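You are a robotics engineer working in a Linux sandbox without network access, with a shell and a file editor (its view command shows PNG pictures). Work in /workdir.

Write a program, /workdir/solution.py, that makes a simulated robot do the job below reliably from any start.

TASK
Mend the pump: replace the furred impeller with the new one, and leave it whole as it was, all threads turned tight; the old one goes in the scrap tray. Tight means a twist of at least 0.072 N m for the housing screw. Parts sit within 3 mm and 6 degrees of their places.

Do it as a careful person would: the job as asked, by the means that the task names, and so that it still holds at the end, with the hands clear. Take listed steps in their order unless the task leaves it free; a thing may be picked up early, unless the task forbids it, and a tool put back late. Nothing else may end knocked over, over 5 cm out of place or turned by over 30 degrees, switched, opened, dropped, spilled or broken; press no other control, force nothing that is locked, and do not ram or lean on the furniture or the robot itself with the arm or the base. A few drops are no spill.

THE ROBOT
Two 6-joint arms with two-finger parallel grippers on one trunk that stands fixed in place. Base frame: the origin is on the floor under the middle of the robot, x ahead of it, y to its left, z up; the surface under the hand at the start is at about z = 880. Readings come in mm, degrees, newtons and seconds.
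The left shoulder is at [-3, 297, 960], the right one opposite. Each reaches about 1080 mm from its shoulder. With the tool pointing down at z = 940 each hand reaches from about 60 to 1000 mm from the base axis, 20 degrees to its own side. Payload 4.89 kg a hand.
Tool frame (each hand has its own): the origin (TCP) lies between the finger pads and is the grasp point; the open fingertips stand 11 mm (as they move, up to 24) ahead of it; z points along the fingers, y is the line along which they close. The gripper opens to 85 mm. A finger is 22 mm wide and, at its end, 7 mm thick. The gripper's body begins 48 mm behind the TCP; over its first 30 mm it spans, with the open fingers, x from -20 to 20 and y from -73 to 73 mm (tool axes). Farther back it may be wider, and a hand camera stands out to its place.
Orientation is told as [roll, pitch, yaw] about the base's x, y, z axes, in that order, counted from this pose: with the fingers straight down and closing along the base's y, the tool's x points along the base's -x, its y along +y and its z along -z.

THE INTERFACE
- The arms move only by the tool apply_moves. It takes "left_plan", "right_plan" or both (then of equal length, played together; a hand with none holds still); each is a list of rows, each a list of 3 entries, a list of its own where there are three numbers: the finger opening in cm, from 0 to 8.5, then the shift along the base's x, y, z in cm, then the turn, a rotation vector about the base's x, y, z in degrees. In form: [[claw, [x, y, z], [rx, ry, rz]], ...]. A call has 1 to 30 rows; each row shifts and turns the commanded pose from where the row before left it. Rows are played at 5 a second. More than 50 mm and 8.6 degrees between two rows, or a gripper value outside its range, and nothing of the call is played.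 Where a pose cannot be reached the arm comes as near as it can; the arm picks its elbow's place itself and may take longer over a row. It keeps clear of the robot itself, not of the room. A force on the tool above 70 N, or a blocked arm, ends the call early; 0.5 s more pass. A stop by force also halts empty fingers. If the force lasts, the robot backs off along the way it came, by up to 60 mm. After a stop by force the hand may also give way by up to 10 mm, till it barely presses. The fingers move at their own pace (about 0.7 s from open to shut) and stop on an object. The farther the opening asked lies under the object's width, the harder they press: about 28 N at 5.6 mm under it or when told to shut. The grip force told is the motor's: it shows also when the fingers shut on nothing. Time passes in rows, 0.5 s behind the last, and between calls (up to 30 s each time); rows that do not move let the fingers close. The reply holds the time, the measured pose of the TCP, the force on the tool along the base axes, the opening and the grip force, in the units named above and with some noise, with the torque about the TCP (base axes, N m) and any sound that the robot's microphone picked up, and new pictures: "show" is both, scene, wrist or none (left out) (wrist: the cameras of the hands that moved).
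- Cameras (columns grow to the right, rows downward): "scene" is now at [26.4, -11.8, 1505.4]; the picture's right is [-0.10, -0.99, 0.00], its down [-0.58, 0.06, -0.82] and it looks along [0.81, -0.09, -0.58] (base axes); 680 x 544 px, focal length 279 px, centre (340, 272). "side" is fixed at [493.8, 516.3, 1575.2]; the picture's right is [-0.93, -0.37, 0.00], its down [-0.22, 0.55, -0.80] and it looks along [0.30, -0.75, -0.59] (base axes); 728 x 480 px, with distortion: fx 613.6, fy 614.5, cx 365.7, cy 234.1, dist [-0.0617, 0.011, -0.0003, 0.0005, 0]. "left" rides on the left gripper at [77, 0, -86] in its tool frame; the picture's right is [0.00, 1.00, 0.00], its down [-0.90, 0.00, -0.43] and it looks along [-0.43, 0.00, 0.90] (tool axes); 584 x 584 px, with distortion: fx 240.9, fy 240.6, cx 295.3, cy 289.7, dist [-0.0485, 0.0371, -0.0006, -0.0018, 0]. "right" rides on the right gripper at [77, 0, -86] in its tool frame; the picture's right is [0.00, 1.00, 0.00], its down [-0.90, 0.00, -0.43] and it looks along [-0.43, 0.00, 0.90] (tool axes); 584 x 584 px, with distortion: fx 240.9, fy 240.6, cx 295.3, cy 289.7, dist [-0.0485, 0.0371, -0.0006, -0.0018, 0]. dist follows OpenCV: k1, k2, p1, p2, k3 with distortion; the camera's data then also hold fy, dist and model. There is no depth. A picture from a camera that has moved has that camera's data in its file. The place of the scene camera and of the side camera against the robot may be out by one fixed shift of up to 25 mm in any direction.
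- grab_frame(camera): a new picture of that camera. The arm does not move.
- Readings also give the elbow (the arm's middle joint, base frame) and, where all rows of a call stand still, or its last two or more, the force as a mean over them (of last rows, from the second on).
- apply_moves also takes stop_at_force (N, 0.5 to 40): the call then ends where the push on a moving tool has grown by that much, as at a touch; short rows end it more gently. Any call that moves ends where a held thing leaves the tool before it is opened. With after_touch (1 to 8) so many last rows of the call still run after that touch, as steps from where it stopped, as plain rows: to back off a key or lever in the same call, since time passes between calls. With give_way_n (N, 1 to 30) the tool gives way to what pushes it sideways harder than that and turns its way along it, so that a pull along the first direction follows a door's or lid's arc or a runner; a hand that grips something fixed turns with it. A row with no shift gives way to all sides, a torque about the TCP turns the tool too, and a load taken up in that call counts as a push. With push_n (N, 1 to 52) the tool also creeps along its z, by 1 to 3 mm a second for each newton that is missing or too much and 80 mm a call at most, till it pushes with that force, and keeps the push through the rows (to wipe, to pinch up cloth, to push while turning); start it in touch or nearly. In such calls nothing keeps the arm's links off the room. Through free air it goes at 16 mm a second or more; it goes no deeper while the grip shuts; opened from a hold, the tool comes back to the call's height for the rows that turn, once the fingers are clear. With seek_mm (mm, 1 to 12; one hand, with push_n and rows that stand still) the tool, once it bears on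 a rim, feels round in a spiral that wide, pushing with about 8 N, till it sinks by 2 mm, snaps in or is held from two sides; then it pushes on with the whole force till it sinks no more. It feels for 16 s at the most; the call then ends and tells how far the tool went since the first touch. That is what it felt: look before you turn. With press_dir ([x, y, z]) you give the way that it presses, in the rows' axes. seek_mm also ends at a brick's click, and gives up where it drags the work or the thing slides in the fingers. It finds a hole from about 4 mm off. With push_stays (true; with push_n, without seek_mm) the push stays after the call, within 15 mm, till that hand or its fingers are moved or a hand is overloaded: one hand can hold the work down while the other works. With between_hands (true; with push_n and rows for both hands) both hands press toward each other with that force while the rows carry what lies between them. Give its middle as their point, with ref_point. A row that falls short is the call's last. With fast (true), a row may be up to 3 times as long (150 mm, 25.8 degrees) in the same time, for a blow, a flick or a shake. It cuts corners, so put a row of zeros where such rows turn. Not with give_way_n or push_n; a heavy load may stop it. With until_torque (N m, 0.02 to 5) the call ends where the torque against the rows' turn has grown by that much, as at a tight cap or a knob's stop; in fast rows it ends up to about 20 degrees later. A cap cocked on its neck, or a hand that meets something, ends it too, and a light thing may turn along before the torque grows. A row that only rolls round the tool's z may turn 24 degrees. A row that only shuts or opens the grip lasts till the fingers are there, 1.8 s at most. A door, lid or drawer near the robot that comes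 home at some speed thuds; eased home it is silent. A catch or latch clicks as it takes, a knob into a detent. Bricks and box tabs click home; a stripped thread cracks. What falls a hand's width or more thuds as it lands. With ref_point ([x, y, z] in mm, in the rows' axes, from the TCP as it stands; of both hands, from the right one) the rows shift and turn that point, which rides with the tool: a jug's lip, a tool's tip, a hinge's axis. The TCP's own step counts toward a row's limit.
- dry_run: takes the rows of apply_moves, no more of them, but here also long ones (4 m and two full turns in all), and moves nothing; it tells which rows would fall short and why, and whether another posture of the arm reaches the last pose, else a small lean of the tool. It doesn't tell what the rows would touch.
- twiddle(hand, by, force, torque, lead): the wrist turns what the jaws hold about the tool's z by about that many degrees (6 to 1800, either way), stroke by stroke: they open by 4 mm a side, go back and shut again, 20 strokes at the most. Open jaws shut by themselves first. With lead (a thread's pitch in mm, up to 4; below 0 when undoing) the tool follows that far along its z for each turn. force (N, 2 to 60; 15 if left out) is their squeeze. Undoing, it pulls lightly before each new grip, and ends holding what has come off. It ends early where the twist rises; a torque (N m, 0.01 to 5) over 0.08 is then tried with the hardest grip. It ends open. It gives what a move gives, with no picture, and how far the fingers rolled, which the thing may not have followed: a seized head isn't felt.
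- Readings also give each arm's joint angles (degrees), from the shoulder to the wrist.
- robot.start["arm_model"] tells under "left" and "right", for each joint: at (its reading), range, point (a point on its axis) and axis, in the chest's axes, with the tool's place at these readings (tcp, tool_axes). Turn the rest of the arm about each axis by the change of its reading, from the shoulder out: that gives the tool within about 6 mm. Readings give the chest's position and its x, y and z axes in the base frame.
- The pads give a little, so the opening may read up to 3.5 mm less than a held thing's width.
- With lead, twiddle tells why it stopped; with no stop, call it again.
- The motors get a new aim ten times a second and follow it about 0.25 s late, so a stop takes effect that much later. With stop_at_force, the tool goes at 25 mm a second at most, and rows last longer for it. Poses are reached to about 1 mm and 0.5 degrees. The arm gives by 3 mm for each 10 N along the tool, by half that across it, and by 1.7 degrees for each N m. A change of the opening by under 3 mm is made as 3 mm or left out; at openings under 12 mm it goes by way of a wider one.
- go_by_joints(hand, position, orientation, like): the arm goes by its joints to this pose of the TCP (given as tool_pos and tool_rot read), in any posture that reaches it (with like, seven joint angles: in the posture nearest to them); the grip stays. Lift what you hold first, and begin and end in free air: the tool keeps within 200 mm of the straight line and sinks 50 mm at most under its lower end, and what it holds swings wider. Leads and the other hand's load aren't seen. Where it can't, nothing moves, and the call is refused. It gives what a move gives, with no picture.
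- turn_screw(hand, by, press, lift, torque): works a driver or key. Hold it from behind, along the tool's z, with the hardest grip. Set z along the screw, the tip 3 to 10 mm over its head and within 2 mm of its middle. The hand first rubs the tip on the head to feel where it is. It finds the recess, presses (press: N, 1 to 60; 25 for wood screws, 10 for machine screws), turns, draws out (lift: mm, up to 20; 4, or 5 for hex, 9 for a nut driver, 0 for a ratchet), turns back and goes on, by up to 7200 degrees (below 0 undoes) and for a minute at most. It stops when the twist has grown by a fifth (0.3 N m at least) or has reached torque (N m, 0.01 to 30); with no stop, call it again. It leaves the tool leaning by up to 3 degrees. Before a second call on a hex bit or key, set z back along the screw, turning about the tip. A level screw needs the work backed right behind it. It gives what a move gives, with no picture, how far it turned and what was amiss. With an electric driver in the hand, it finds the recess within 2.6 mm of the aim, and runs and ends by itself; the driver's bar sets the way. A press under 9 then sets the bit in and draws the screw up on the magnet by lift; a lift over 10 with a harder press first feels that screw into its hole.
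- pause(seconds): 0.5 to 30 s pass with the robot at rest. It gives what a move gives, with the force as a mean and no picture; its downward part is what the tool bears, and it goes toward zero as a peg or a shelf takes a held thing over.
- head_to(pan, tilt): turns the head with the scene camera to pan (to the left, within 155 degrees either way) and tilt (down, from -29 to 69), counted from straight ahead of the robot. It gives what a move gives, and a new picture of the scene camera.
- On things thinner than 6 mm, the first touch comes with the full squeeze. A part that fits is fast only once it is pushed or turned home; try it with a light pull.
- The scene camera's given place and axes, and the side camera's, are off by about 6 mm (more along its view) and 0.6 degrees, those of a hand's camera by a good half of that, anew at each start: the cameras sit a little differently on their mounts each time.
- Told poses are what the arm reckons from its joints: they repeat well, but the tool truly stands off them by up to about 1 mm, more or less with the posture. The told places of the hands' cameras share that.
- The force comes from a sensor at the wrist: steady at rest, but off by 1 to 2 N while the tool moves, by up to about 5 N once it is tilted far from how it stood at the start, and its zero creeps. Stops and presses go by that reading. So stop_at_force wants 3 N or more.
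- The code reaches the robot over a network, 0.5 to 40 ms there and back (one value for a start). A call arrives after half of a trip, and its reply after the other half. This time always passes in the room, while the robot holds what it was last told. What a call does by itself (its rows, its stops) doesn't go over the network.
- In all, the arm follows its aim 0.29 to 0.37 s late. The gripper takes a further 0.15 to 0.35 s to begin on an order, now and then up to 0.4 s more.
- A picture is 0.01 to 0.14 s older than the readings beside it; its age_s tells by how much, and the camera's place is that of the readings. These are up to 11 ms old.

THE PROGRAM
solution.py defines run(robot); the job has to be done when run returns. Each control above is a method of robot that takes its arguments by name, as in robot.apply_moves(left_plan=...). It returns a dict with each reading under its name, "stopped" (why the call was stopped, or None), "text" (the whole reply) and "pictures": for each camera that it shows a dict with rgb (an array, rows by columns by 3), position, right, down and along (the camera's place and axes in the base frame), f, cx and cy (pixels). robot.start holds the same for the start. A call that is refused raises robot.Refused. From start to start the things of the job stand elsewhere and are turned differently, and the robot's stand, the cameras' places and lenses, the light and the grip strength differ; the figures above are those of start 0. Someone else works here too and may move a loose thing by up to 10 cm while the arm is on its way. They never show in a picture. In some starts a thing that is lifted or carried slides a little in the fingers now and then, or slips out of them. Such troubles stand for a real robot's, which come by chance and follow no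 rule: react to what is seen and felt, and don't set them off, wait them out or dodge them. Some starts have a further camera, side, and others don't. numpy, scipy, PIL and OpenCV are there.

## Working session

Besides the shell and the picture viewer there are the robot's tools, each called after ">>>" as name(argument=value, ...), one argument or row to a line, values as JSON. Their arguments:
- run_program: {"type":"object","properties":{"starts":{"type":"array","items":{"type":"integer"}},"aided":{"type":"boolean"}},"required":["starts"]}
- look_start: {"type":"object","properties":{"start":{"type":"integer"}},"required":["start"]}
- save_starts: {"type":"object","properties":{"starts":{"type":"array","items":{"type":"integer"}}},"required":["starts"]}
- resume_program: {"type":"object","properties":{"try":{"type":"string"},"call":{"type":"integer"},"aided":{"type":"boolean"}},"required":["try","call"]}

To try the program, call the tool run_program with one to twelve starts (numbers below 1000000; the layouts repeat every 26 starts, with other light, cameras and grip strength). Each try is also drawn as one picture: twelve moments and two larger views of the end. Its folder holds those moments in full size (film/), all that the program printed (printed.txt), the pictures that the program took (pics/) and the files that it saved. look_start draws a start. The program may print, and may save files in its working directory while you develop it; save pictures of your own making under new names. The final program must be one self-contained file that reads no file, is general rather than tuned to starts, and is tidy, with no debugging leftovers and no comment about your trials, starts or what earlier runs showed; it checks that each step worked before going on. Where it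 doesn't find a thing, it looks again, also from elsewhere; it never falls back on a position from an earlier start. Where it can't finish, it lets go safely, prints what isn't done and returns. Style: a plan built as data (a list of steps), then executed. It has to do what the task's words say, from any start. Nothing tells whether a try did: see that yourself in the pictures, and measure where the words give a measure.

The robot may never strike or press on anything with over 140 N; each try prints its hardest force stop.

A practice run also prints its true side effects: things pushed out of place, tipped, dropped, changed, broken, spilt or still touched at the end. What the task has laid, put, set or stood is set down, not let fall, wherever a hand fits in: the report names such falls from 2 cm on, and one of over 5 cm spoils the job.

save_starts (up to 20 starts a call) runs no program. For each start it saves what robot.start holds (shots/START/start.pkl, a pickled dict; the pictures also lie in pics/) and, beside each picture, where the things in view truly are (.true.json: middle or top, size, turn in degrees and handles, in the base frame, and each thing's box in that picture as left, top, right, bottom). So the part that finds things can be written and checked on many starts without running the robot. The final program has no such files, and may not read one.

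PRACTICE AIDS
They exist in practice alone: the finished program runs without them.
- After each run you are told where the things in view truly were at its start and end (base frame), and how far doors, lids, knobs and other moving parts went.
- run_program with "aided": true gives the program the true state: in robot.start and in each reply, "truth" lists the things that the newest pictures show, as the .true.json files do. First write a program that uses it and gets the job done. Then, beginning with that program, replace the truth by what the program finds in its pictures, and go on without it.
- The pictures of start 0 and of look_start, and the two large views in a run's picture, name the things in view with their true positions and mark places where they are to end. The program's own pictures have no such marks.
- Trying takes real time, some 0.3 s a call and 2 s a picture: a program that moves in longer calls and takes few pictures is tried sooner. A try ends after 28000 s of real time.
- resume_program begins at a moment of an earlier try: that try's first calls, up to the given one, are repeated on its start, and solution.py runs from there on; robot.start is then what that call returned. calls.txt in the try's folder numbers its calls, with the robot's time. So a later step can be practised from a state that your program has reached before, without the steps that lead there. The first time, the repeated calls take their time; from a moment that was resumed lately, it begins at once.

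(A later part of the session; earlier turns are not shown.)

```bash
cd /workdir && cat src/40_motion.py src/50_bench.py
```

```text
# ---------------------------------------------------------------------------
# The arms
# ---------------------------------------------------------------------------

OPEN, SHUT = 85.0, 0.0
SWIFT, CARRY, SLOW = 45.0, 30.0, 8.0  # mm a row
STILL = (np.zeros(3), np.zeros(3))
LEAST_ELBOW = 13.0
LEAST_WIDTH = 6.0  # of anything that is held
PADS, FINGERTIPS = 12.0, 23.0  # ahead of the TCP, when nearly shut


def pointing(direction, yaw):
    """Tool axes: turned by yaw while pointing down, then swung to the direction."""
    return swing(-Z, direction) @ turn(Z * yaw) @ DOWN


def leaning(yaw, lean):
    """Tool axes that point down and, by lean, toward yaw; the fingers close level."""
    return turn(Z * yaw) @ turn(-Y * lean) @ DOWN


def between_pads(held):
    """A held thing's pose in the tool's frame, with its axis brought midway between the pads."""
    axis, flat = held.R[:, 2], vec(1, 0, 1)
    return Pose(held.p * flat, swing(axis, axis * flat) @ held.R)


def slid(held, across, outward, swivel):
    """A held thing's pose in the tool's frame after it has slid between the pads."""
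    return Pose(vec(across, 0, PADS + outward), turn(Y * swivel)) @ Pose(-Z * PADS) @ held


class Bumped(Trouble):
    """A hand has met something in what was taken for free air."""


class Slid(Trouble):
    """A held thing has moved too far in the fingers to work with."""


class Arm:
    """The arm's joints, to tell beforehand what it reaches."""

    def __init__(self, model, chest):
        self.at = np.array(model["at"], float)
        self.limits = np.array(model["range"], float).T
        self.points = chest(model["point"])
        self.axes = np.array(model["axis"], float) @ chest.R.T
        self.tool = chest @ Pose(model["tcp"], np.array(model["tool_axes"], float).T)

    def solve(self, goal):
        """Joint angles for a pose of the tool, or None."""
        angles = self.at.copy()
        for _ in range(50):
            link, points, axes = Pose(), [], []
            for point, axis, change in zip(self.points, self.axes, angles - self.at):
                points.append(link(point))
                axes.append(link.R @ axis)
                link = link @ Pose().turned(turn(axis * change), point)
            tool = link @ self.tool
            miss = np.r_[goal.p - tool.p, 300 * np.radians(rotvec(goal.R @ tool.R.T))]
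            if norm(miss) < 0.3:
                return angles
            slopes = np.vstack([np.cross(axes, tool.p - points).T, 300 * np.array(axes).T])
            step = np.degrees(slopes.T @ np.linalg.solve(slopes @ slopes.T + 100 * np.eye(6), miss))
            angles += step * min(1.0, 20 / np.abs(step).max())
            angles[6] = wrap(angles[6])
            angles[:6] = np.clip(angles, *self.limits)[:6]
        return None

    def reaches(self, *goals, spare=0.0):
        solutions = map(self.solve, goals)
        return all(angles is not None and angles[3] > LEAST_ELBOW + spare for angles in solutions)

    def bearing(self, point):
        """The direction in which the arm reaches out to a point."""
        return heading(point - self.points[0])

    def drawn_in(self, pose):
        """The pose, shifted toward the shoulder as far as it takes to reach it."""
        inward = -turn(Z * self.bearing(pose.p)) @ X
        for distance in range(0, 400, 5):
            if self.reaches(pose.shifted(distance * inward)):
                return pose.shifted(distance * inward)
        raise Trouble("a place is out of the arm's reach")


def gripper(readings, name):
    """The pose and the opening of a gripper."""
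    axes = Rotation.from_euler("xyz", readings[f"{name}_tool_rot"], degrees=True).as_matrix() @ DOWN
    return Pose(readings[f"{name}_tool_pos"], axes), float(readings[f"{name}_opening"])


class Hand:
    """One gripper: what it is told, what it reads and what its camera sees."""

    def __init__(self, robot, name, readings):
        self.robot, self.name, self.readings = robot, name, readings
        chest = Pose(readings["chest position"], np.array(readings["chest axes"], float).T)
        self.arm = Arm(readings["arm_model"][name], chest)
        self.side = 1 if name == "left" else -1
        self.aim = self.pose
        self.claw = min(OPEN, self.opening)
        self.mount = np.zeros(6)  # how its camera sits off the told place
        self.load = self.held = None  # the thing that it holds, and that thing's pose in the tool's frame

    def read(self, what):
        return np.array(self.readings[f"{self.name}_{what}"], float)

    @property
    def pose(self):
        return gripper(self.readings, self.name)[0]

    @property
    def opening(self):
        return gripper(self.readings, self.name)[1]

    @property
    def force(self):
        return self.read("wrist_force")

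    @property
    def twist(self):
        """The torque against a roll about the tool's z axis."""
        return float(-self.read("wrist_torque") @ self.pose.R[:, 2])

    @property
    def wrist(self):
        return float(self.read("joint angles")[6])

    def yaw_of(self, pose):
        """The pose's yaw, counted so that the wrist gets there without passing its end."""
        bearing = self.arm.bearing(pose.p)
        return bearing + wrap(heading(-(swing(pose.R[:, 2], -Z) @ pose.R)[:, 0]) - bearing)

    def steps_to(self, start, goal, pace):
        """Rows (shift, turn) of a straight way."""
        yaws = self.yaw_of(start), self.yaw_of(goal)
        angle = math.hypot(angle_between(start.R[:, 2], goal.R[:, 2]), yaws[1] - yaws[0])
        count = max(1, math.ceil(norm(goal.p - start.p) / pace), math.ceil(angle / min(8.0, pace / 3)))
        while True:
            axes = [pointing(start.R[:, 2] * (1 - t) + goal.R[:, 2] * t, yaws[0] * (1 - t) + yaws[1] * t)
                    for t in np.linspace(0, 1, count + 1)]
            turns = [rotvec(b @ a.T) for a, b in zip(axes, axes[1:])]
            if max(map(norm, turns)) < 8.5:
                return [((goal.p - start.p) / count, by) for by in turns]
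            count += 1

    def check_load(self, gone=False):
        if self.load and (gone or self.opening < LEAST_WIDTH):
            lost, self.load = self.load, None
            lost.fall(self.pose @ self.held)
            raise Trouble(f"the {lost.name} has slipped out of the {self.name} hand")

    def play(self, steps, **options):
        """Play rows, rounded to tenths so that no error adds up; gives why they were stopped, or None."""
        self.check_load()
        rows = np.diff(np.round(np.cumsum(steps, axis=0), 1), axis=0, prepend=0)
        for first in range(0, len(rows), 30):
            plan = []
            for shift, by in rows[first:first + 30]:
                plan.append([self.claw / 10, (shift / 10).tolist(), by.tolist()])
                self.aim = Pose(self.aim.p + shift, turn(by) @ self.aim.R)
            extra = {key: value for key, value in options.items() if first + 30 >= len(rows) or key != "show"}
            self.readings.update(self.robot.apply_moves(**{f"{self.name}_plan": plan}, **extra))
            if self.readings["stopped"]:
                self.aim = self.pose
                log('   STOP', self.name, self.readings['t'], self.readings['stopped'][:150])  #D
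            self.check_load("left the tool" in str(self.readings["stopped"]))
            if self.readings["stopped"]:
                return self.readings["stopped"]
        return None

    def way(self, goals, pace):
        starts = (self.aim,) + tuple(goals)
        return [step for start, goal in zip(starts, goals) for step in self.steps_to(start, goal, pace)]

    def move(self, *goals, pace=SWIFT, claw=None, rest=0, **options):
        """Go through the poses in free air."""
        self.claw = self.claw if claw is None else claw
        stopped = self.play(self.way(goals, pace) + [STILL] * rest, **options)
        if stopped:
            raise Bumped(f"the {self.name} hand was stopped on its way: {stopped}")
        if norm(self.pose.p - self.aim.p) > 6:
            self.aim = self.pose
            raise Trouble(f"the {self.name} hand fell short of its goal")

    def settle(self, goal, pace=CARRY):
        """Go to a pose and take out what the arm is left off it."""
        self.move(goal, pace=pace, rest=2)
        for _ in range(2):
            if norm(self.pose.p - goal.p) < 0.4 and norm(rotvec(self.pose.R @ goal.R.T)) < 0.15:
                break
            self.aim = self.pose
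            self.move(goal, rest=2)
        self.aim = self.pose

    def nudge(self, shift):
        """Take a short step and come to rest."""
        if self.play([(shift, np.zeros(3)), STILL, STILL]):
            raise Trouble(f"the {self.name} hand was stopped in a short step")

    def ease_down(self, seat, top, bottom, gap):
        """Lower the load in short steps, between two heights over its seat; where it catches, try a little aside."""
        for k in range(12):
            self.settle(seat.shifted(Z * top + turn(Z * 137.5 * k) @ X * gap * math.sqrt(k)), pace=SLOW)
            free = self.force[2]
            f0, t0 = self.force, self.read('wrist_torque')  #D
            for _ in range(30):
                self.nudge(-0.7 * Z)
                log('      ease', k, self.pose.p - seat.p, self.force - f0, self.read('wrist_torque') - t0)  #D
                if self.force[2] - free > 1.6:
                    break
                if self.pose.p[2] < seat.p[2] + bottom:
                    return
            self.move(self.aim.shifted(Z * (seat.p[2] + top - self.aim.p[2])), pace=3.0)
        raise Trouble(f"the {self.load.name} does not go down on its seat")

    def feel(self, shift, force=5.0, pace=4.0):
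        """Move till the tool meets something; tells whether it did."""
        start = self.aim
        if not self.play(self.way([start.shifted(shift)], pace), stop_at_force=force):
            return False
        self.aim = start.shifted(unit(shift) * ((self.pose.p - start.p) @ unit(shift)))
        return True

    def about(self, point, steps, **options):
        """Play rows that shift and turn a point that is fixed in the tool's frame."""
        goal = self.aim(point) + sum(shift for shift, _ in steps)
        stopped = self.play(steps, ref_point=[float(v) for v in self.aim.R @ point], **options)
        if not stopped:
            self.aim = self.aim.shifted(goal - self.aim(point))
        return stopped

    def take_up(self, thing, pose):
        self.load, self.held = thing, between_pads(self.pose.inverse() @ pose)

    def shut(self):
        self.claw = SHUT
        self.play([STILL])
        self.play([STILL])
        st(self, 'grip')  #D
        return self.opening

    def grip(self, width):
        """Shut the fingers on something about that wide."""
        if abs(self.shut() - width) > 4.0:
            raise Trouble(f"the {self.name} hand has not got hold")

    def release(self, claw):
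        self.load, self.claw = None, claw
        self.play([STILL])
        if self.opening < claw - 6:
            self.play([STILL] * 3)

    def look(self, *goals, pace=SWIFT, claw=None):
        """Go through the poses, come to rest and take a picture."""
        self.move(*goals, pace=pace, claw=claw, rest=2 if goals else 1, show="wrist")
        return self.view()

    def view(self):
        save(self)  #D
        return View(self.readings["pictures"][self.name], self.pose.p, self.mount,
                    [gripper(self.readings, name) for name in ("left", "right")])

    def sight_load(self, view, slip):
        """The load's pose in the tool's frame as the hand's own camera shows it, and how well that fits."""
        pads, guess = Pose(Z * PADS), slid(self.held, *slip)
        start = view.pose.inverse() @ self.pose

        def held(x):
            return pads.nudged(x) @ pads.inverse() @ guess

        shape = self.load.shape_in_hand(view, self.pose @ guess)
        x, (share,) = fit([(view, shape, lambda x: start @ held(x))], self.load.slide, self.load.reaches)
        return between_pads(held(x)), share - 0.01 * slip[1]

    def follow_load(self, view):
        """Take note if a picture shows that the load has slid in the fingers."""
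        load = self.load
        for slips in load.slips:
            seen, share = max((self.sight_load(view, slip) for slip in slips), key=lambda found: found[1])
            jump = np.linalg.norm(seen(load.outline) - self.held(load.outline), axis=1).max()
            log('      in hand', load.name, 'jump', jump, seen(Z * load.height) - self.held(Z * load.height), seen.p - self.held.p, (self.held.inverse() @ seen).yaw, 'pad', seen(Z * 61)[0], share)  #D
            if share > load.seen_in_grip:
                self.held = seen if jump > load.least_slide else self.held
                return
        raise Slid(f"the {load.name} has moved in the fingers")


def backed(pose, distance):
    return pose.shifted(-distance * pose.R[:, 2])


def sighting(target, distance, axes, pixel_down=-0.15):
    """The tool's pose from which its camera sees the target a little over the picture's middle."""
    way = axes @ CAMERA.R @ unit(vec(0, pixel_down, 1))
    return Pose(target - distance * way - axes @ CAMERA.p, axes)


# ---------------------------------------------------------------------------
# The bench: where things are, and ways between them
# ---------------------------------------------------------------------------

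HEADROOM = 14.0
MARGINS = (8.0, 4.0, 0.0)  # round the hand: the widest that can be had is kept
FENCE = 150.0  # the hands keep before this line behind the pump, unless a thing has fallen there
# Looks for a thing: how far round its last place to search, from how far, at what yaw, and how far aside.
SEARCHES = ((110, 230, 45, 0), (110, 230, -45, 0), (260, 400, 0, 0), (110, 230, 0, 0), (260, 400, 50, 0),
            (260, 400, -50, 0), (260, 400, 0, 250), (260, 400, 0, -250))


def fits_in(tool, width, claw, obstacles, margin):
    """Whether a hand at that pose keeps clear of the obstacles as it shuts from claw to width."""
    points = tool.inverse()(obstacles)
    near_camera = np.linalg.norm(points - CAMERA.p, axis=-1) < 26 + margin
    return not (in_gripper(points, claw, margin) | in_gripper(points, width, margin) | near_camera).any()


def rough_mount(views):
    """How a hand's camera is shifted on its mount, from where it sees the open fingers."""
    best = (0.0, np.zeros(6))
    for shift in product(range(-8, 9, 4), range(-8, 9, 4), (-5, 5)):
        start = vec(*shift, 0, 0, 0)
        x, shares = fit([(view, fingers_shape, lambda x: CAMERA.nudged(start + x).inverse()) for view in views],
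                        vec(5, 5, 5, 0, 0, 0), (12, 9, 7, 5, 3, 2))
        best = max(best, (np.mean(shares), start + x), key=lambda found: found[0])
    return best[1]


class Bench:
    """The main hand does the work; the helper passes the screwdriver and holds it meanwhile."""

    def __init__(self, robot):
        self.robot = robot
        self.readings = dict(robot.start)
        self.left, self.right = (Hand(robot, name, self.readings) for name in ("left", "right"))
        self.main, self.helper = self.right, self.left
        self.board = self.pump = None
        self.overview = []  # pictures of the whole board
        self.headroom = HEADROOM
        self.housing = Housing()
        self.strainer = SmallPart("strainer", strainer_shape, STRAINER, 45, 27)
        self.old = Impeller("furred impeller", ANY, (0.0, 0.495))
        self.new = Impeller("new impeller", LIGHT, (0.485, 0.72))
        self.tray = Tray()
        self.driver = Driver()
        self.stray = Screw()

    def other(self, hand):
        return self.left if hand is self.right else self.right

    def standing(self):
        things = (self.housing, self.strainer, self.old, self.new, self.tray, self.driver)
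        return [thing for thing in things if thing.pose and thing not in (self.left.load, self.right.load)]

    def obstacles(self, but):
        """Points on the motor, on the things that stand about, and on the fence."""
        motor = [rectangle(*FLANGE_HALF, z, gap=6.0)[:, :3] for z in (0, -15, -30, -45)] + [np.array(PINS)]
        behind = max(FENCE, self.board.inverse()(but.hull())[:, 0].max() + 40)
        fence = [line((behind + z / 4, -300, z), (behind + z / 4, 300, z), X, gap=15.0)[:, :3] for z in range(0, 200, 20)]
        points = [self.pump(np.vstack(motor)), self.board(np.vstack(fence))]
        points += [thing.hull() for thing in self.standing()
                   if thing is not but and (not isinstance(but, Part) or norm((thing.pose.p - self.pump.p)[:2]) > 10)]
        return np.vstack(points)

    def clear_height(self, hand):
        """The height of the TCP at which the hand passes over everything, even with a part hanging by its top."""
        tops = [thing.hull()[:, 2].max() for thing in self.standing()]
        top = max(tops + [self.board.p[2] + PLATE_TOP + SHAFT_TOP])
        return top + self.headroom + FINGERTIPS + (hand.load.height if isinstance(hand.load, Part) else 0)

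    def way_over(self, hand, goal):
        """Poses that lead the hand up, across and down to a goal."""
        height = self.clear_height(hand)
        return [hand.arm.drawn_in(pose.shifted(Z * (height - pose.p[2])))
                for pose in (hand.aim, goal) if pose.p[2] < height - 1] + [goal]

    def park(self, hand):
        place = Pose((610, 370 * hand.side, 1170), DOWN)
        if norm(hand.aim.p - place.p) > 3:
            hand.move(*self.way_over(hand, place) if self.board else [place], pace=CARRY if hand.load else SWIFT)

    def look_at(self, hand, target, distance, yaw):
        """A picture from above; yaw counts from the direction in which the arm reaches out."""
        lean = 30 if target[2] > self.pump.p[2] + INLET_TOP else 0
        pose = sighting(target, distance, leaning(hand.arm.bearing(target) + yaw, lean))
        pose.p[2] = max(pose.p[2], self.clear_height(hand))
        return hand.look(*self.way_over(hand, hand.arm.drawn_in(pose)), claw=None if hand.load else OPEN)

    def find_board(self):
        """Find the board roughly with the head's camera, and choose the main hand."""
        self.park(self.left)
        self.park(self.right)
        for pan, tilt in ((0, 40), (30, 40), (-30, 40), (0, 55), (0, 28)):
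            view = View(self.robot.head_to(pan=pan, tilt=tilt)["pictures"]["scene"])
            ahead = view.pose.R[:, 2]
            middle = view.pose.p + ahead * (TABLE_TOP + BOARD_THICK - view.pose.p[2]) / ahead[2]
            guess = scan(view, board_shape, Pose(middle), yaws(4, 44), 400, 10.0)[0]
            board, share = fit_pose([view], board_shape, guess, vec(20, 20, 20, 1, 1, 5))
            log('board', board.p, board.yaw, share)  #D
            if share > 0.6:
                self.board = upright((*board.p[:2], middle[2]), board.yaw)
                self.housing.pose = self.pump = self.board.shifted(Z * PLATE_TOP)
                self.main, self.helper = (self.right, self.left) if board.p[1] < 5 else (self.left, self.right)
                return
        raise Trouble("the pump's board is not in sight")

    def calibrate(self, hand):
        """Find how the hand's camera sits, from its own fingers, the board and the housing."""
        self.park(self.other(hand))
        hand.mount = np.zeros(6)
        views = [self.look_at(hand, self.board(Z * 60), 340, 0)]
        guess = scan(views[0], board_shape, self.board, yaws(1.5, 7), 80, 4.0)[0]
        views += [self.look_at(hand, guess(Z * 60), 260, yaw * hand.side) for yaw in (-60, 60)]
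        rough, terms = rough_mount(views), []
        guess = guess.shifted(views[0].told.R @ rough[:3])
        for view in views:
            def board_seen(x, view=view):
                return view.told.nudged(rough + x[:6]).inverse() @ guess.nudged(x[6:12])
            terms += [(view, board_shape, board_seen),
                      (view, housing_shape, lambda x, seen=board_seen: seen(x) @ Pose(Z * PLATE_TOP).nudged(x[12:])),
                      (view, fingers_shape, lambda x: CAMERA.nudged(rough + x[:6]).inverse())]
        x, shares = fit(terms, [4, 4, 4, 0.4, 0.4, 0.4, 10, 10, 10, 0.1, 0.1, 5, 2, 2, 0, 0, 0, 2],
                        (16, 12, 9, 7, 5, 4, 3, 2, 1.5, 1.5))
        log('calib', hand.name, guess.p - self.board.p, rough, x, np.array(shares))  #D
        board = guess.nudged(x[6:12])
        self.board = upright(board.p, board.yaw)
        if np.reshape(shares, (3, 3)).mean(axis=0).min() < SEEN:
            raise Trouble(f"the {hand.name} camera does not see the pump on its board")
        hand.mount = rough + x[:6]
        self.housing.pose = self.pump = self.board @ Pose(Z * PLATE_TOP).nudged(x[12:])
        self.overview = views
        for view in views:
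            view.pose = view.told.nudged(hand.mount)

    def note_places(self):
        """Find the loose things in the pictures of the whole board; a closer look follows before each is used."""
        self.strainer.pose = self.old.pose = self.pump
        for thing, side in ((self.new, -1), (self.driver, -1), (self.tray, 1)):
            place = self.board(vec(-10, 150 * side, 0))
            pose, share = max((thing.detect(view, place, 130) for view in self.overview), key=lambda found: found[1])
            thing.pose = pose if share >= SEEN else Pose(place, thing.lying)
            log('noted', thing.name, pose.p - self.board.p, pose.yaw, share)  #D

    def locate(self, thing, hand):
        """Find a thing, first where it was and then farther afield; gives a picture with it near the middle."""
        for span, distance, yaw, aside in SEARCHES:
            for _ in range(2):
                place, target = thing.pose.p, thing.pose(thing.middle)
                if span > 200:
                    place = target = self.board(vec(-50, target[1] - self.board.p[1] + aside, -BOARD_THICK / 2))
                view = self.look_at(hand, target, distance, yaw * -hand.side)
                pose, share = thing.fit([view], thing.pose, thing.spread)
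                if share < 0.65:
                    pose, share = thing.detect(view, place, span)
                if share < SEEN and isinstance(thing, Part):
                    pose, share = thing.detect(view, self.pump.p, 50)
                if share < SEEN:
                    break
                thing.pose = pose
                if distance < 300 and norm(pose(thing.middle) - target) < 30:
                    return view
                span, distance = SEARCHES[0][:2]
        raise Trouble(f"the {thing.name} is not to be found")

    def confirm(self, thing, views):
        """Fix a thing's pose from pictures taken from different sides."""
        spread = np.where(thing.spread > 0, 6.0, 0)
        pose, share = thing.fit(views, thing.pose, spread)
        if share < 0.8 * SEEN:
            pose, _ = fit_pose(views, thing.boldest, thing.pose, 3 * spread, (24, 18, 14, 10, 8, 6, 4, 3))
            pose, share = thing.fit(views, pose, spread)
        if share < 0.8 * SEEN:
            raise Trouble(f"the {thing.name} is no longer where it was seen")
        floors = self.board.p[2] + vec(-BOARD_THICK, 0, PLATE_TOP)
        floor = floors[np.argmin(np.abs(floors - pose.p[2]))]
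        if pose.tilt < 3 and abs(floor - pose.p[2]) < 2:
            pose, _ = thing.fit(views, upright((*pose.p[:2], floor), pose.yaw), LEVEL)
        thing.pose = pose

    def free_place(self, part):
        """A bare spot for a part on the table before the board."""
        hand, front = self.main, BOARD_MIDDLE[0] - BOARD_HALF[0]
        half = np.array(FLANGE_HALF if part is self.housing else (part.radius + 8,) * 2) + 5
        wanted = vec(front - half[0] - 10, 0 if part is self.housing else 130, -BOARD_THICK)
        grid = np.stack(np.broadcast_arrays(np.arange(front - 200, front, 2.0)[:, None],
                                            np.arange(-270, 270, 2.0)[None, :], -BOARD_THICK), -1)
        target = self.board(wanted)
        for yaw in (0, 30, -30):
            view = self.look_at(hand, target, 380, self.board.yaw - hand.arm.bearing(target) + yaw)
            pixels = view.pixels(self.board(grid))
            picture = np.log(np.maximum(view.colours(pixels), 0) + 20)
            rough = cv2.morphologyEx(picture, cv2.MORPH_GRADIENT, np.ones((3, 3))).max(axis=2) > 0.16
            off = picture - np.median(picture[-40:].reshape(-1, 3), axis=0)
            bare = ~rough & (np.abs(off.mean(axis=2)) < 0.6) & (np.ptp(off, axis=2) < 0.2) & view.inside(pixels)
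            room = cv2.erode(bare.astype(np.uint8), np.ones(np.ceil(half).astype(int)), borderValue=0) > 0
            cv2.imwrite(f'free{_n[0]}.png', np.vstack([view.colours(pixels)[..., ::-1], np.dstack([bare * 255, room * 255, rough * 255])]))  #D
            spots = grid[room]
            if len(spots):
                spot = spots[np.argmin(np.linalg.norm(spots - wanted, axis=1))]
                log('place', part.name, spot)  #D
                return upright(self.board(spot), self.pump.yaw)
        raise Trouble(f"there is no free place for the {part.name}")
```

```bash
cd /workdir && cat src/10_geom.py src/20_vision.py src/80_run.py
```

```text
import math
from collections import Counter
from contextlib import contextmanager
from itertools import product

import cv2
import numpy as np
from scipy.spatial.transform import Rotation

# ---------------------------------------------------------------------------
# Geometry (mm and degrees throughout)
# ---------------------------------------------------------------------------

X, Y, Z = np.eye(3)
FLAT = X + Y  # keeps the level part of a vector
DOWN = np.diag([-1.0, 1.0, -1.0])  # the tool's axes at orientation [0, 0, 0]


class Trouble(Exception):
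    """A step did not work out."""


def vec(*values):
    return np.array(values, float)


def unit(v):
    return v / np.linalg.norm(v, axis=-1, keepdims=True)


def norm(v):
    return float(np.linalg.norm(v))


def turn(rotvec):
    return cv2.Rodrigues(np.radians(np.asarray(rotvec, float)))[0]


def rotvec(matrix):
    return Rotation.from_matrix(matrix).as_rotvec(degrees=True)


def swing(a, b):
    """The shortest turn that takes direction a to direction b."""
    axis = np.cross(unit(a), unit(b))
    if norm(axis) < 1e-9:
        return np.eye(3)
    return turn(unit(axis) * angle_between(a, b))


def angle_between(a, b):
    return math.degrees(math.atan2(norm(np.cross(a, b)), a @ b))


def heading(v):
    return math.degrees(math.atan2(v[1], v[0]))


def wrap(angle, period=360.0):
    return (angle + period / 2) % period - period / 2


class Pose:
    """A rigid transform: pose @ pose composes, pose(points) maps points."""

    def __init__(self, p=(0, 0, 0), R=None):
        self.p = np.array(p, float)
        self.R = np.eye(3) if R is None else R

    def __matmul__(self, other):
        return Pose(self(other.p), self.R @ other.R)

    def __call__(self, points):
        return np.asarray(points, float) @ self.R.T + self.p

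    def inverse(self):
        return Pose(-self.R.T @ self.p, self.R.T)

    def shifted(self, by):
        return Pose(self.p + by, self.R)

    def turned(self, matrix, about):
        return Pose(about + matrix @ (self.p - about), matrix @ self.R)

    def nudged(self, six):
        """Shifted and turned in its own axes."""
        return self @ Pose(six[:3], turn(six[3:]))

    @property
    def yaw(self):
        return heading(self.R[:, 0])

    @property
    def tilt(self):
        return angle_between(self.R[:, 2], Z)


def upright(p, yaw=0.0):
    return Pose(p, turn(Z * yaw))


# ---------------------------------------------------------------------------
# Pictures, and fitting the edges of known shapes to them
# ---------------------------------------------------------------------------


CAMERA = Pose((77.0, 0.0, -85.5), np.array([[0, -0.9026, -0.4305], [1, 0, 0], [0, -0.4305, 0.9026]]))


class View:
    """One picture with its lens and the pose of its camera."""

    def __init__(self, picture, tcp=None, mount=np.zeros(6), grippers=()):
        self.rgb = picture["rgb"]
        self.grippers = grippers  # the pose and the opening of each
        self.smooth = cv2.GaussianBlur(self.rgb.astype(np.float32), (0, 0), 0.6)
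        axes = np.array([picture["right"], picture["down"], picture["along"]], float).T
        self.told = Pose(picture["position"], Rotation.from_matrix(axes).as_matrix())
        if tcp is not None:  # a hand's camera: tie it to the reading that the hand moves by
            self.told.p = tcp - self.told.R @ (CAMERA.R.T @ -CAMERA.p)
        self.pose = self.told.nudged(mount)
        self.focal = vec(picture["f"], picture.get("fy", picture["f"]))
        self.centre = vec(picture["cx"], picture["cy"]) - PIXEL_OFFSET
        self.dist = np.array(picture.get("dist", np.zeros(5)), float)

    def lens(self, q):
        """Pixels of points in the camera's frame; far outside for those out of sight."""
        xy = np.clip(q[..., :2] / np.maximum(q[..., 2:], 1.0), -1.6, 1.6)
        x, y = xy[..., 0], xy[..., 1]
        k1, k2, p1, p2, k3 = self.dist
        r = x * x + y * y
        bent = np.stack([x * k + 2 * p1 * x * y + p2 * (r + 2 * x * x),
                         y * k + p1 * (r + 2 * y * y) + 2 * p2 * x * y], -1)
        return np.where(q[..., 2:] > 1.0, bent * self.focal + self.centre, -1000.0)

    def pixels(self, points):
        return self.lens(self.pose.inverse()(points))

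    def ray(self, pixel):
        matrix = np.array([[self.focal[0], 0, self.centre[0]], [0, self.focal[1], self.centre[1]], [0, 0, 1]])
        x, y = cv2.undistortPointsIter(np.array(pixel, float).reshape(1, 1, 2), matrix, self.dist,
                                       None, None, (3, 30, 1e-9)).ravel()
        return unit(self.pose.R @ vec(x, y, 1))

    def inside(self, pixels, margin=2.0):
        limit = vec(*self.rgb.shape[1::-1]) - 1 - margin
        return np.all((pixels > margin) & (pixels < limit), axis=-1)

    def colours(self, pixels):
        """Colours at a two-dimensional array of pixels."""
        if not pixels.size:
            return np.zeros(pixels.shape[:2] + (3,))
        return cv2.remap(self.smooth, pixels.astype(np.float32), None, cv2.INTER_CUBIC,
                         borderMode=cv2.BORDER_REPLICATE)

    def colours_of(self, points):
        return np.maximum(self.colours(self.pixels(points[None]))[0], 1)

    def flat(self, xs, ys, z):  #D
        pixels = self.pixels(np.stack(np.broadcast_arrays(xs[:, None], ys[None, :], z), -1))  #D
        return self.colours(pixels), self.inside(pixels)  #D

    def past_grippers(self, shape, pose):
        """The shape of a thing at that pose, without the edges that a gripper hides."""
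        def visible(eye):
            samples = whole = shape(eye)
            for tool, opening in self.grippers:
                in_tool = tool.inverse() @ pose
                samples = unhidden(samples, eye, lambda points: in_gripper(in_tool(points), opening))
            return samples if len(samples) > len(whole) / 4 else whole
        return visible


# An edge sample is a row of 12: point, tangent, outward direction, and the mix
# of colours in which the inner side is the brighter one (zeros: unknown).
ANY = vec(0, 0, 0)
LIGHT = vec(0.2, 0.3, 0.5)
WARM = vec(0.5, 0.2, -1.2)
RED = vec(0.8, -0.9, 0.0)
BLUE = vec(-0.8, 0.0, 1.0)


def edge(points, tangents, outward, mix):
    return np.hstack(np.broadcast_arrays(points, tangents, outward, mix))


def line(a, b, outward, mix=ANY, gap=3.0):
    a, b = np.array(a, float), np.array(b, float)
    count = max(2, int(norm(b - a) / gap))
    share = (np.arange(count)[:, None] + 0.5) / count
    return edge(a + share * (b - a), unit(b - a), np.array(outward, float), mix)


def circle(centre, radius, mix=ANY, count=48, axes=(X, Y)):
    angles = np.linspace(0, 2 * np.pi, count, endpoint=False)[:, None]
    out = np.cos(angles) * axes[0] + np.sin(angles) * axes[1]
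    along = np.cos(angles) * axes[1] - np.sin(angles) * axes[0]
    return edge(np.array(centre, float) + radius * out, along, out, mix)


def arc(eye, z, radius, outward, mix):
    """The part of a ring round the z axis that faces the eye."""
    ring = circle(z * Z, radius, mix, 54)
    ring = ring[np.sum(unit((eye - ring[:, :3]) * FLAT) * ring[:, 6:9], axis=1) > 0.55]
    ring[:, 6:9] = outward
    return ring


def rectangle(half_x, half_y, z, mix=ANY, gap=3.0, corner=2.0):
    a, b = half_x - corner, half_y - corner
    return np.vstack([line((s * half_x, -b, z), (s * half_x, b, z), s * X, mix, gap) for s in (-1, 1)]
                     + [line((-a, s * half_y, z), (a, s * half_y, z), s * Y, mix, gap) for s in (-1, 1)])


def spokes(count, inner, outer, half_width, z, mix):
    """Both long edges of spokes round the z axis, of which one lies along y."""
    rows = []
    for angle in np.arange(count) * 360 / count:
        across, along, _ = turn(Z * angle).T
        rows += [line(z * Z + inner * along + s * half_width * across, z * Z + outer * along + s * half_width * across,
                      s * across, mix) for s in (-1, 1)]
    return np.vstack(rows)


def flanks(eye, profile, mix=ANY, gap=3.0):
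    """Both outlines of a body round the z axis; profile lists (z, radius)."""
    toward = unit(eye * FLAT)
    across = np.cross(Z, toward)
    rows = []
    for (z0, r0), (z1, r1) in zip(profile, profile[1:]):
        slope = (r1 - r0) / (z1 - z0)
        facing = (r0 + slope * (eye[2] - z0)) / norm(eye[:2])
        if abs(facing) < 0.95:
            for side in (-1, 1):
                out = facing * toward + side * math.sqrt(1 - facing ** 2) * across
                rows.append(line(out * r0 + z0 * Z, out * r1 + z1 * Z, out, mix, gap))
    return np.vstack(rows) if rows else np.zeros((0, 12))


def faces_eye(samples, eye):
    return np.sum((eye - samples[:, :3]) * samples[:, 6:9], axis=1) > 0


def within(profile, points):
    """Which points lie inside a body round the z axis."""
    heights, radii = np.array(profile, float).T
    return np.hypot(points[..., 0], points[..., 1]) < np.interp(points[..., 2], heights, radii - 0.5, 0, 0)


def in_gripper(points, opening, margin=3.0):
    """Which points in a tool's frame lie in its gripper, or within the margin of it."""
    x, y, z = np.abs(points[..., 0]) - margin, np.abs(points[..., 1]), points[..., 2] - margin
    fingers = (y > opening / 2 - 1) & (y - margin < opening / 2 + 9 + 0.7 * np.maximum(-points[..., 2], 0)) & (z < 23)
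    return np.where(z > -49, fingers & (x < np.where(z > -19, 11, 19)), (x < 37) & (y - margin < 57) & (z > -250))


def unhidden(samples, eye, solid):
    """The samples that the eye sees; solid(points) tells which points lie inside something."""
    way = eye - samples[:, :3]
    length = np.linalg.norm(way, axis=1, keepdims=True)
    steps = np.hstack([np.minimum(np.geomspace(2, 60, 24), length - 30), np.maximum(length - np.arange(30, 160, 4), 2)])
    return samples[~solid(samples[:, None, :3] + steps[..., None] * unit(way)[:, None]).any(axis=1)]


def in_picture(view, seen, samples):
    """Pixels and outward normals of edge samples; seen maps them to the camera's frame."""
    pixels = view.lens(seen(samples[:, :3]))
    along = view.lens(seen(samples[:, :3] + 0.5 * samples[:, 3:6])) - pixels
    out = view.lens(seen(samples[:, :3] + 0.5 * samples[:, 6:9])) - pixels
    normals = along[:, ::-1] * vec(1, -1) / np.maximum(np.linalg.norm(along, axis=1, keepdims=True), 1e-9)
    return pixels, normals * np.sign(np.sum(normals * out, axis=1, keepdims=True))


def contrast(step, mix):
    """How well colour steps (inner minus outer; samples, places, 3) suit their edges."""
    return np.where(mix.any(axis=1)[:, None], np.einsum("nkc,nc->nk", step, mix),
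                    np.sqrt(np.mean(step ** 2, axis=-1)))


def find_edges(view, seen, samples, reach, floor=5.0):
    """For each sample the best edge within reach pixels: (its pixel, normal, found or not)."""
    pixels, normals = in_picture(view, seen, samples)
    offsets = np.arange(-reach - 1, reach + 1.01, 0.5)
    strip = pixels[:, None] + offsets[None, :, None] * normals[:, None]
    sideways = (normals[:, ::-1] * vec(0.8, -0.8))[:, None]
    profile = (view.colours(strip - sideways) + view.colours(strip) + view.colours(strip + sideways)) / 3
    score = contrast(profile[:, :-2] - profile[:, 2:], samples[:, 9:])
    before, here, after = score[:, :-2], score[:, 1:-1], score[:, 2:]
    offsets = offsets[2:-2]
    peaks = np.where((here >= before) & (here > after) & (here > floor),
                     np.sqrt(np.abs(here)) * np.exp(-0.5 * (offsets / reach) ** 2), 0)
    best = (np.arange(len(samples)), peaks.argmax(axis=1))
    bend = np.minimum(before[best] - 2 * here[best] + after[best], -1e-6)
    shift = offsets[best[1]] + np.clip(0.25 * (before[best] - after[best]) / bend, -0.5, 0.5)
    found = (peaks[best] > 0) & view.inside(pixels, reach + 2)
    return pixels + shift[:, None] * normals, normals, found


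def fit(terms, spread, reaches=(5, 4, 3, 2, 1.5)):
    """Fit unknowns that start at zero and are expected within their spread.

    A term is (view, shape, seen): shape(eye) gives the edge samples of a thing in its own
    frame, and seen(unknowns) its pose in the camera's frame. Gives the unknowns and, for
    each term, the share of its samples that lie on an edge."""
    spread = np.array(spread, float)
    free = np.flatnonzero(spread > 0)
    x = np.zeros(len(spread))
    for reach in reaches:
        matches = []
        for view, shape, seen in terms:
            samples = shape(seen(x).inverse().p)
            goal, normals, found = find_edges(view, seen(x), samples, reach)
            matches.append((view, seen, samples[found, :3], goal[found], normals[found], len(samples)))

        def misses(x):
            return [np.sum((view.lens(seen(x)(points)) - goal) * normals, axis=1)
                    for view, seen, points, goal, normals, _ in matches]

        for _ in range(4):
            miss = np.concatenate(misses(x))
            slopes = np.array([(np.concatenate(misses(x + 0.01 * step)) - miss) / 0.01
                               for step in np.eye(len(x))[free]])
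            weights = 1 / (1 + (miss / (0.25 * reach)) ** 2) ** 2
            x[free] -= np.linalg.solve((slopes * weights) @ slopes.T + np.diag(spread[free] ** -2),
                                       (slopes * weights) @ miss + x[free] / spread[free] ** 2)
    return x, [np.sum(np.abs(miss) < 0.8) / max(1, match[-1]) for miss, match in zip(misses(x), matches)]


SEEN = 0.5  # the share of a thing's edges that must be found
LEVEL = vec(10, 10, 0, 0, 0, 10)  # spread of a thing that stands at a known height


def fit_pose(views, shape, guess, spread=LEVEL, reaches=(5, 4, 3, 2, 1.5)):
    """The pose of one thing near a guess, and the share of its edges found in the worst view."""
    terms = [(view, view.past_grippers(shape, guess),
              lambda x, start=view.pose.inverse() @ guess: start.nudged(x)) for view in views]
    x, shares = fit(terms, spread, reaches)
    return guess.nudged(x), float(min(shares))


def level_grid(span, gap):
    line_up = np.arange(-(span // gap), span // gap + 1) * gap
    return np.stack(np.broadcast_arrays(line_up[:, None], line_up[None, :], 0.0), -1)


def scan(view, shape, guess, turns, span, gap):
    """The poses that suit the picture best: the guess, turned in each way and shifted on a level grid."""
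    grid = level_grid(span, gap)
    shifts = grid.reshape(-1, 3)
    poses = [Pose(guess.p, matrix @ guess.R) for matrix in turns]
    scores = []
    for pose in poses:
        samples = shape(pose.inverse()(view.pose.p))
        samples = samples[np.linspace(0, len(samples) - 1, min(len(samples), 90)).astype(int)]
        inner, outer = (view.pixels(pose(samples[:, None, :3] + s * 0.6 * gap * samples[:, None, 6:9]) + shifts)
                        for s in (-1, 1))
        step = (view.colours(inner) - view.colours(outer)) * view.inside(inner)[..., None]
        scores.append(np.tanh(contrast(step, samples[:, 9:]) / 15).sum(axis=0) / max(1, len(samples)))
    best, which = np.max(scores, axis=0), np.argmax(scores, axis=0)
    square = best.reshape(len(grid), -1)
    peaks = np.flatnonzero(square == cv2.dilate(square, np.ones((5, 5))))
    return [poses[which[i]].shifted(shifts[i]) for i in peaks[np.argsort(-best[peaks])]]


def specks(view, place, span):
    """Small things that stand out from a plain level ground within the span round a place: the points of each."""
    points = place + level_grid(span, 0.7)
    pixels = view.pixels(points)
    picture = np.clip(60 * np.log(view.colours(pixels).clip(0) + 20) - 120, 0, 255).astype(np.uint8)
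    off = cv2.absdiff(picture, cv2.medianBlur(picture, 29)).max(axis=2).clip(0, 16).astype(np.float32)
    odd = (cv2.GaussianBlur(off, (0, 0), 1.1) > 8) | ~view.inside(pixels)
    _, labels, stats, _ = cv2.connectedComponentsWithStats(odd.astype(np.uint8))
    return [points[labels == label] for label, area in enumerate(stats[:, cv2.CC_STAT_AREA]) if 100 < area < 500]


def yaws(step, limit):
    return [turn(Z * angle) for angle in np.arange(-limit, limit, step)]


def tilted(turns, angle):
    """The turns, each also tilted by the angle to all sides."""
    tilts = [np.eye(3)] + [turn(matrix @ X * angle) for matrix in yaws(45, 180)]
    return [tilt @ matrix for tilt in tilts for matrix in turns]


def attempt(robot, action):
    """Run an action; gives what went wrong, or None."""
    try:
        action()
    except (Trouble, robot.Refused) as trouble:
        return trouble
    return None


def execute(robot, job, index=0):
    plan = job.plan()[index:]
    failures = Counter()
    while plan:
        name, action = plan[0]
        log('STEP', name, 't', job.readings['t']); dump(job, f'step{len(job.plan()) - len(plan)}')  #D
        trouble = attempt(robot, action)
        if not trouble:
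            plan, job.headroom = plan[1:], HEADROOM
            continue
        print(f"Trying to {name}: {trouble}.")
        log('TROUBLE', trouble, 't', job.readings['t']); tr(robot.grab_frame(camera='scene'), '')  #D
        failures[name] += 1
        job.headroom += 60 * isinstance(trouble, Bumped)
        attempt(robot, job.recover)
        if failures[name] >= ATTEMPTS:
            job.give_up()
            print("Not done: " + "; ".join(name for name, _ in plan) + ".")
            return
        if failures[name] >= 2 or isinstance(trouble, Slid):
            attempt(robot, job.set_down)
        if isinstance(trouble, StillScrewed):
            plan = job.undoing() + plan
    print("Done: the pump has its new impeller and both screws are tight.")


def run(robot):
    execute(robot, Job(robot))
```

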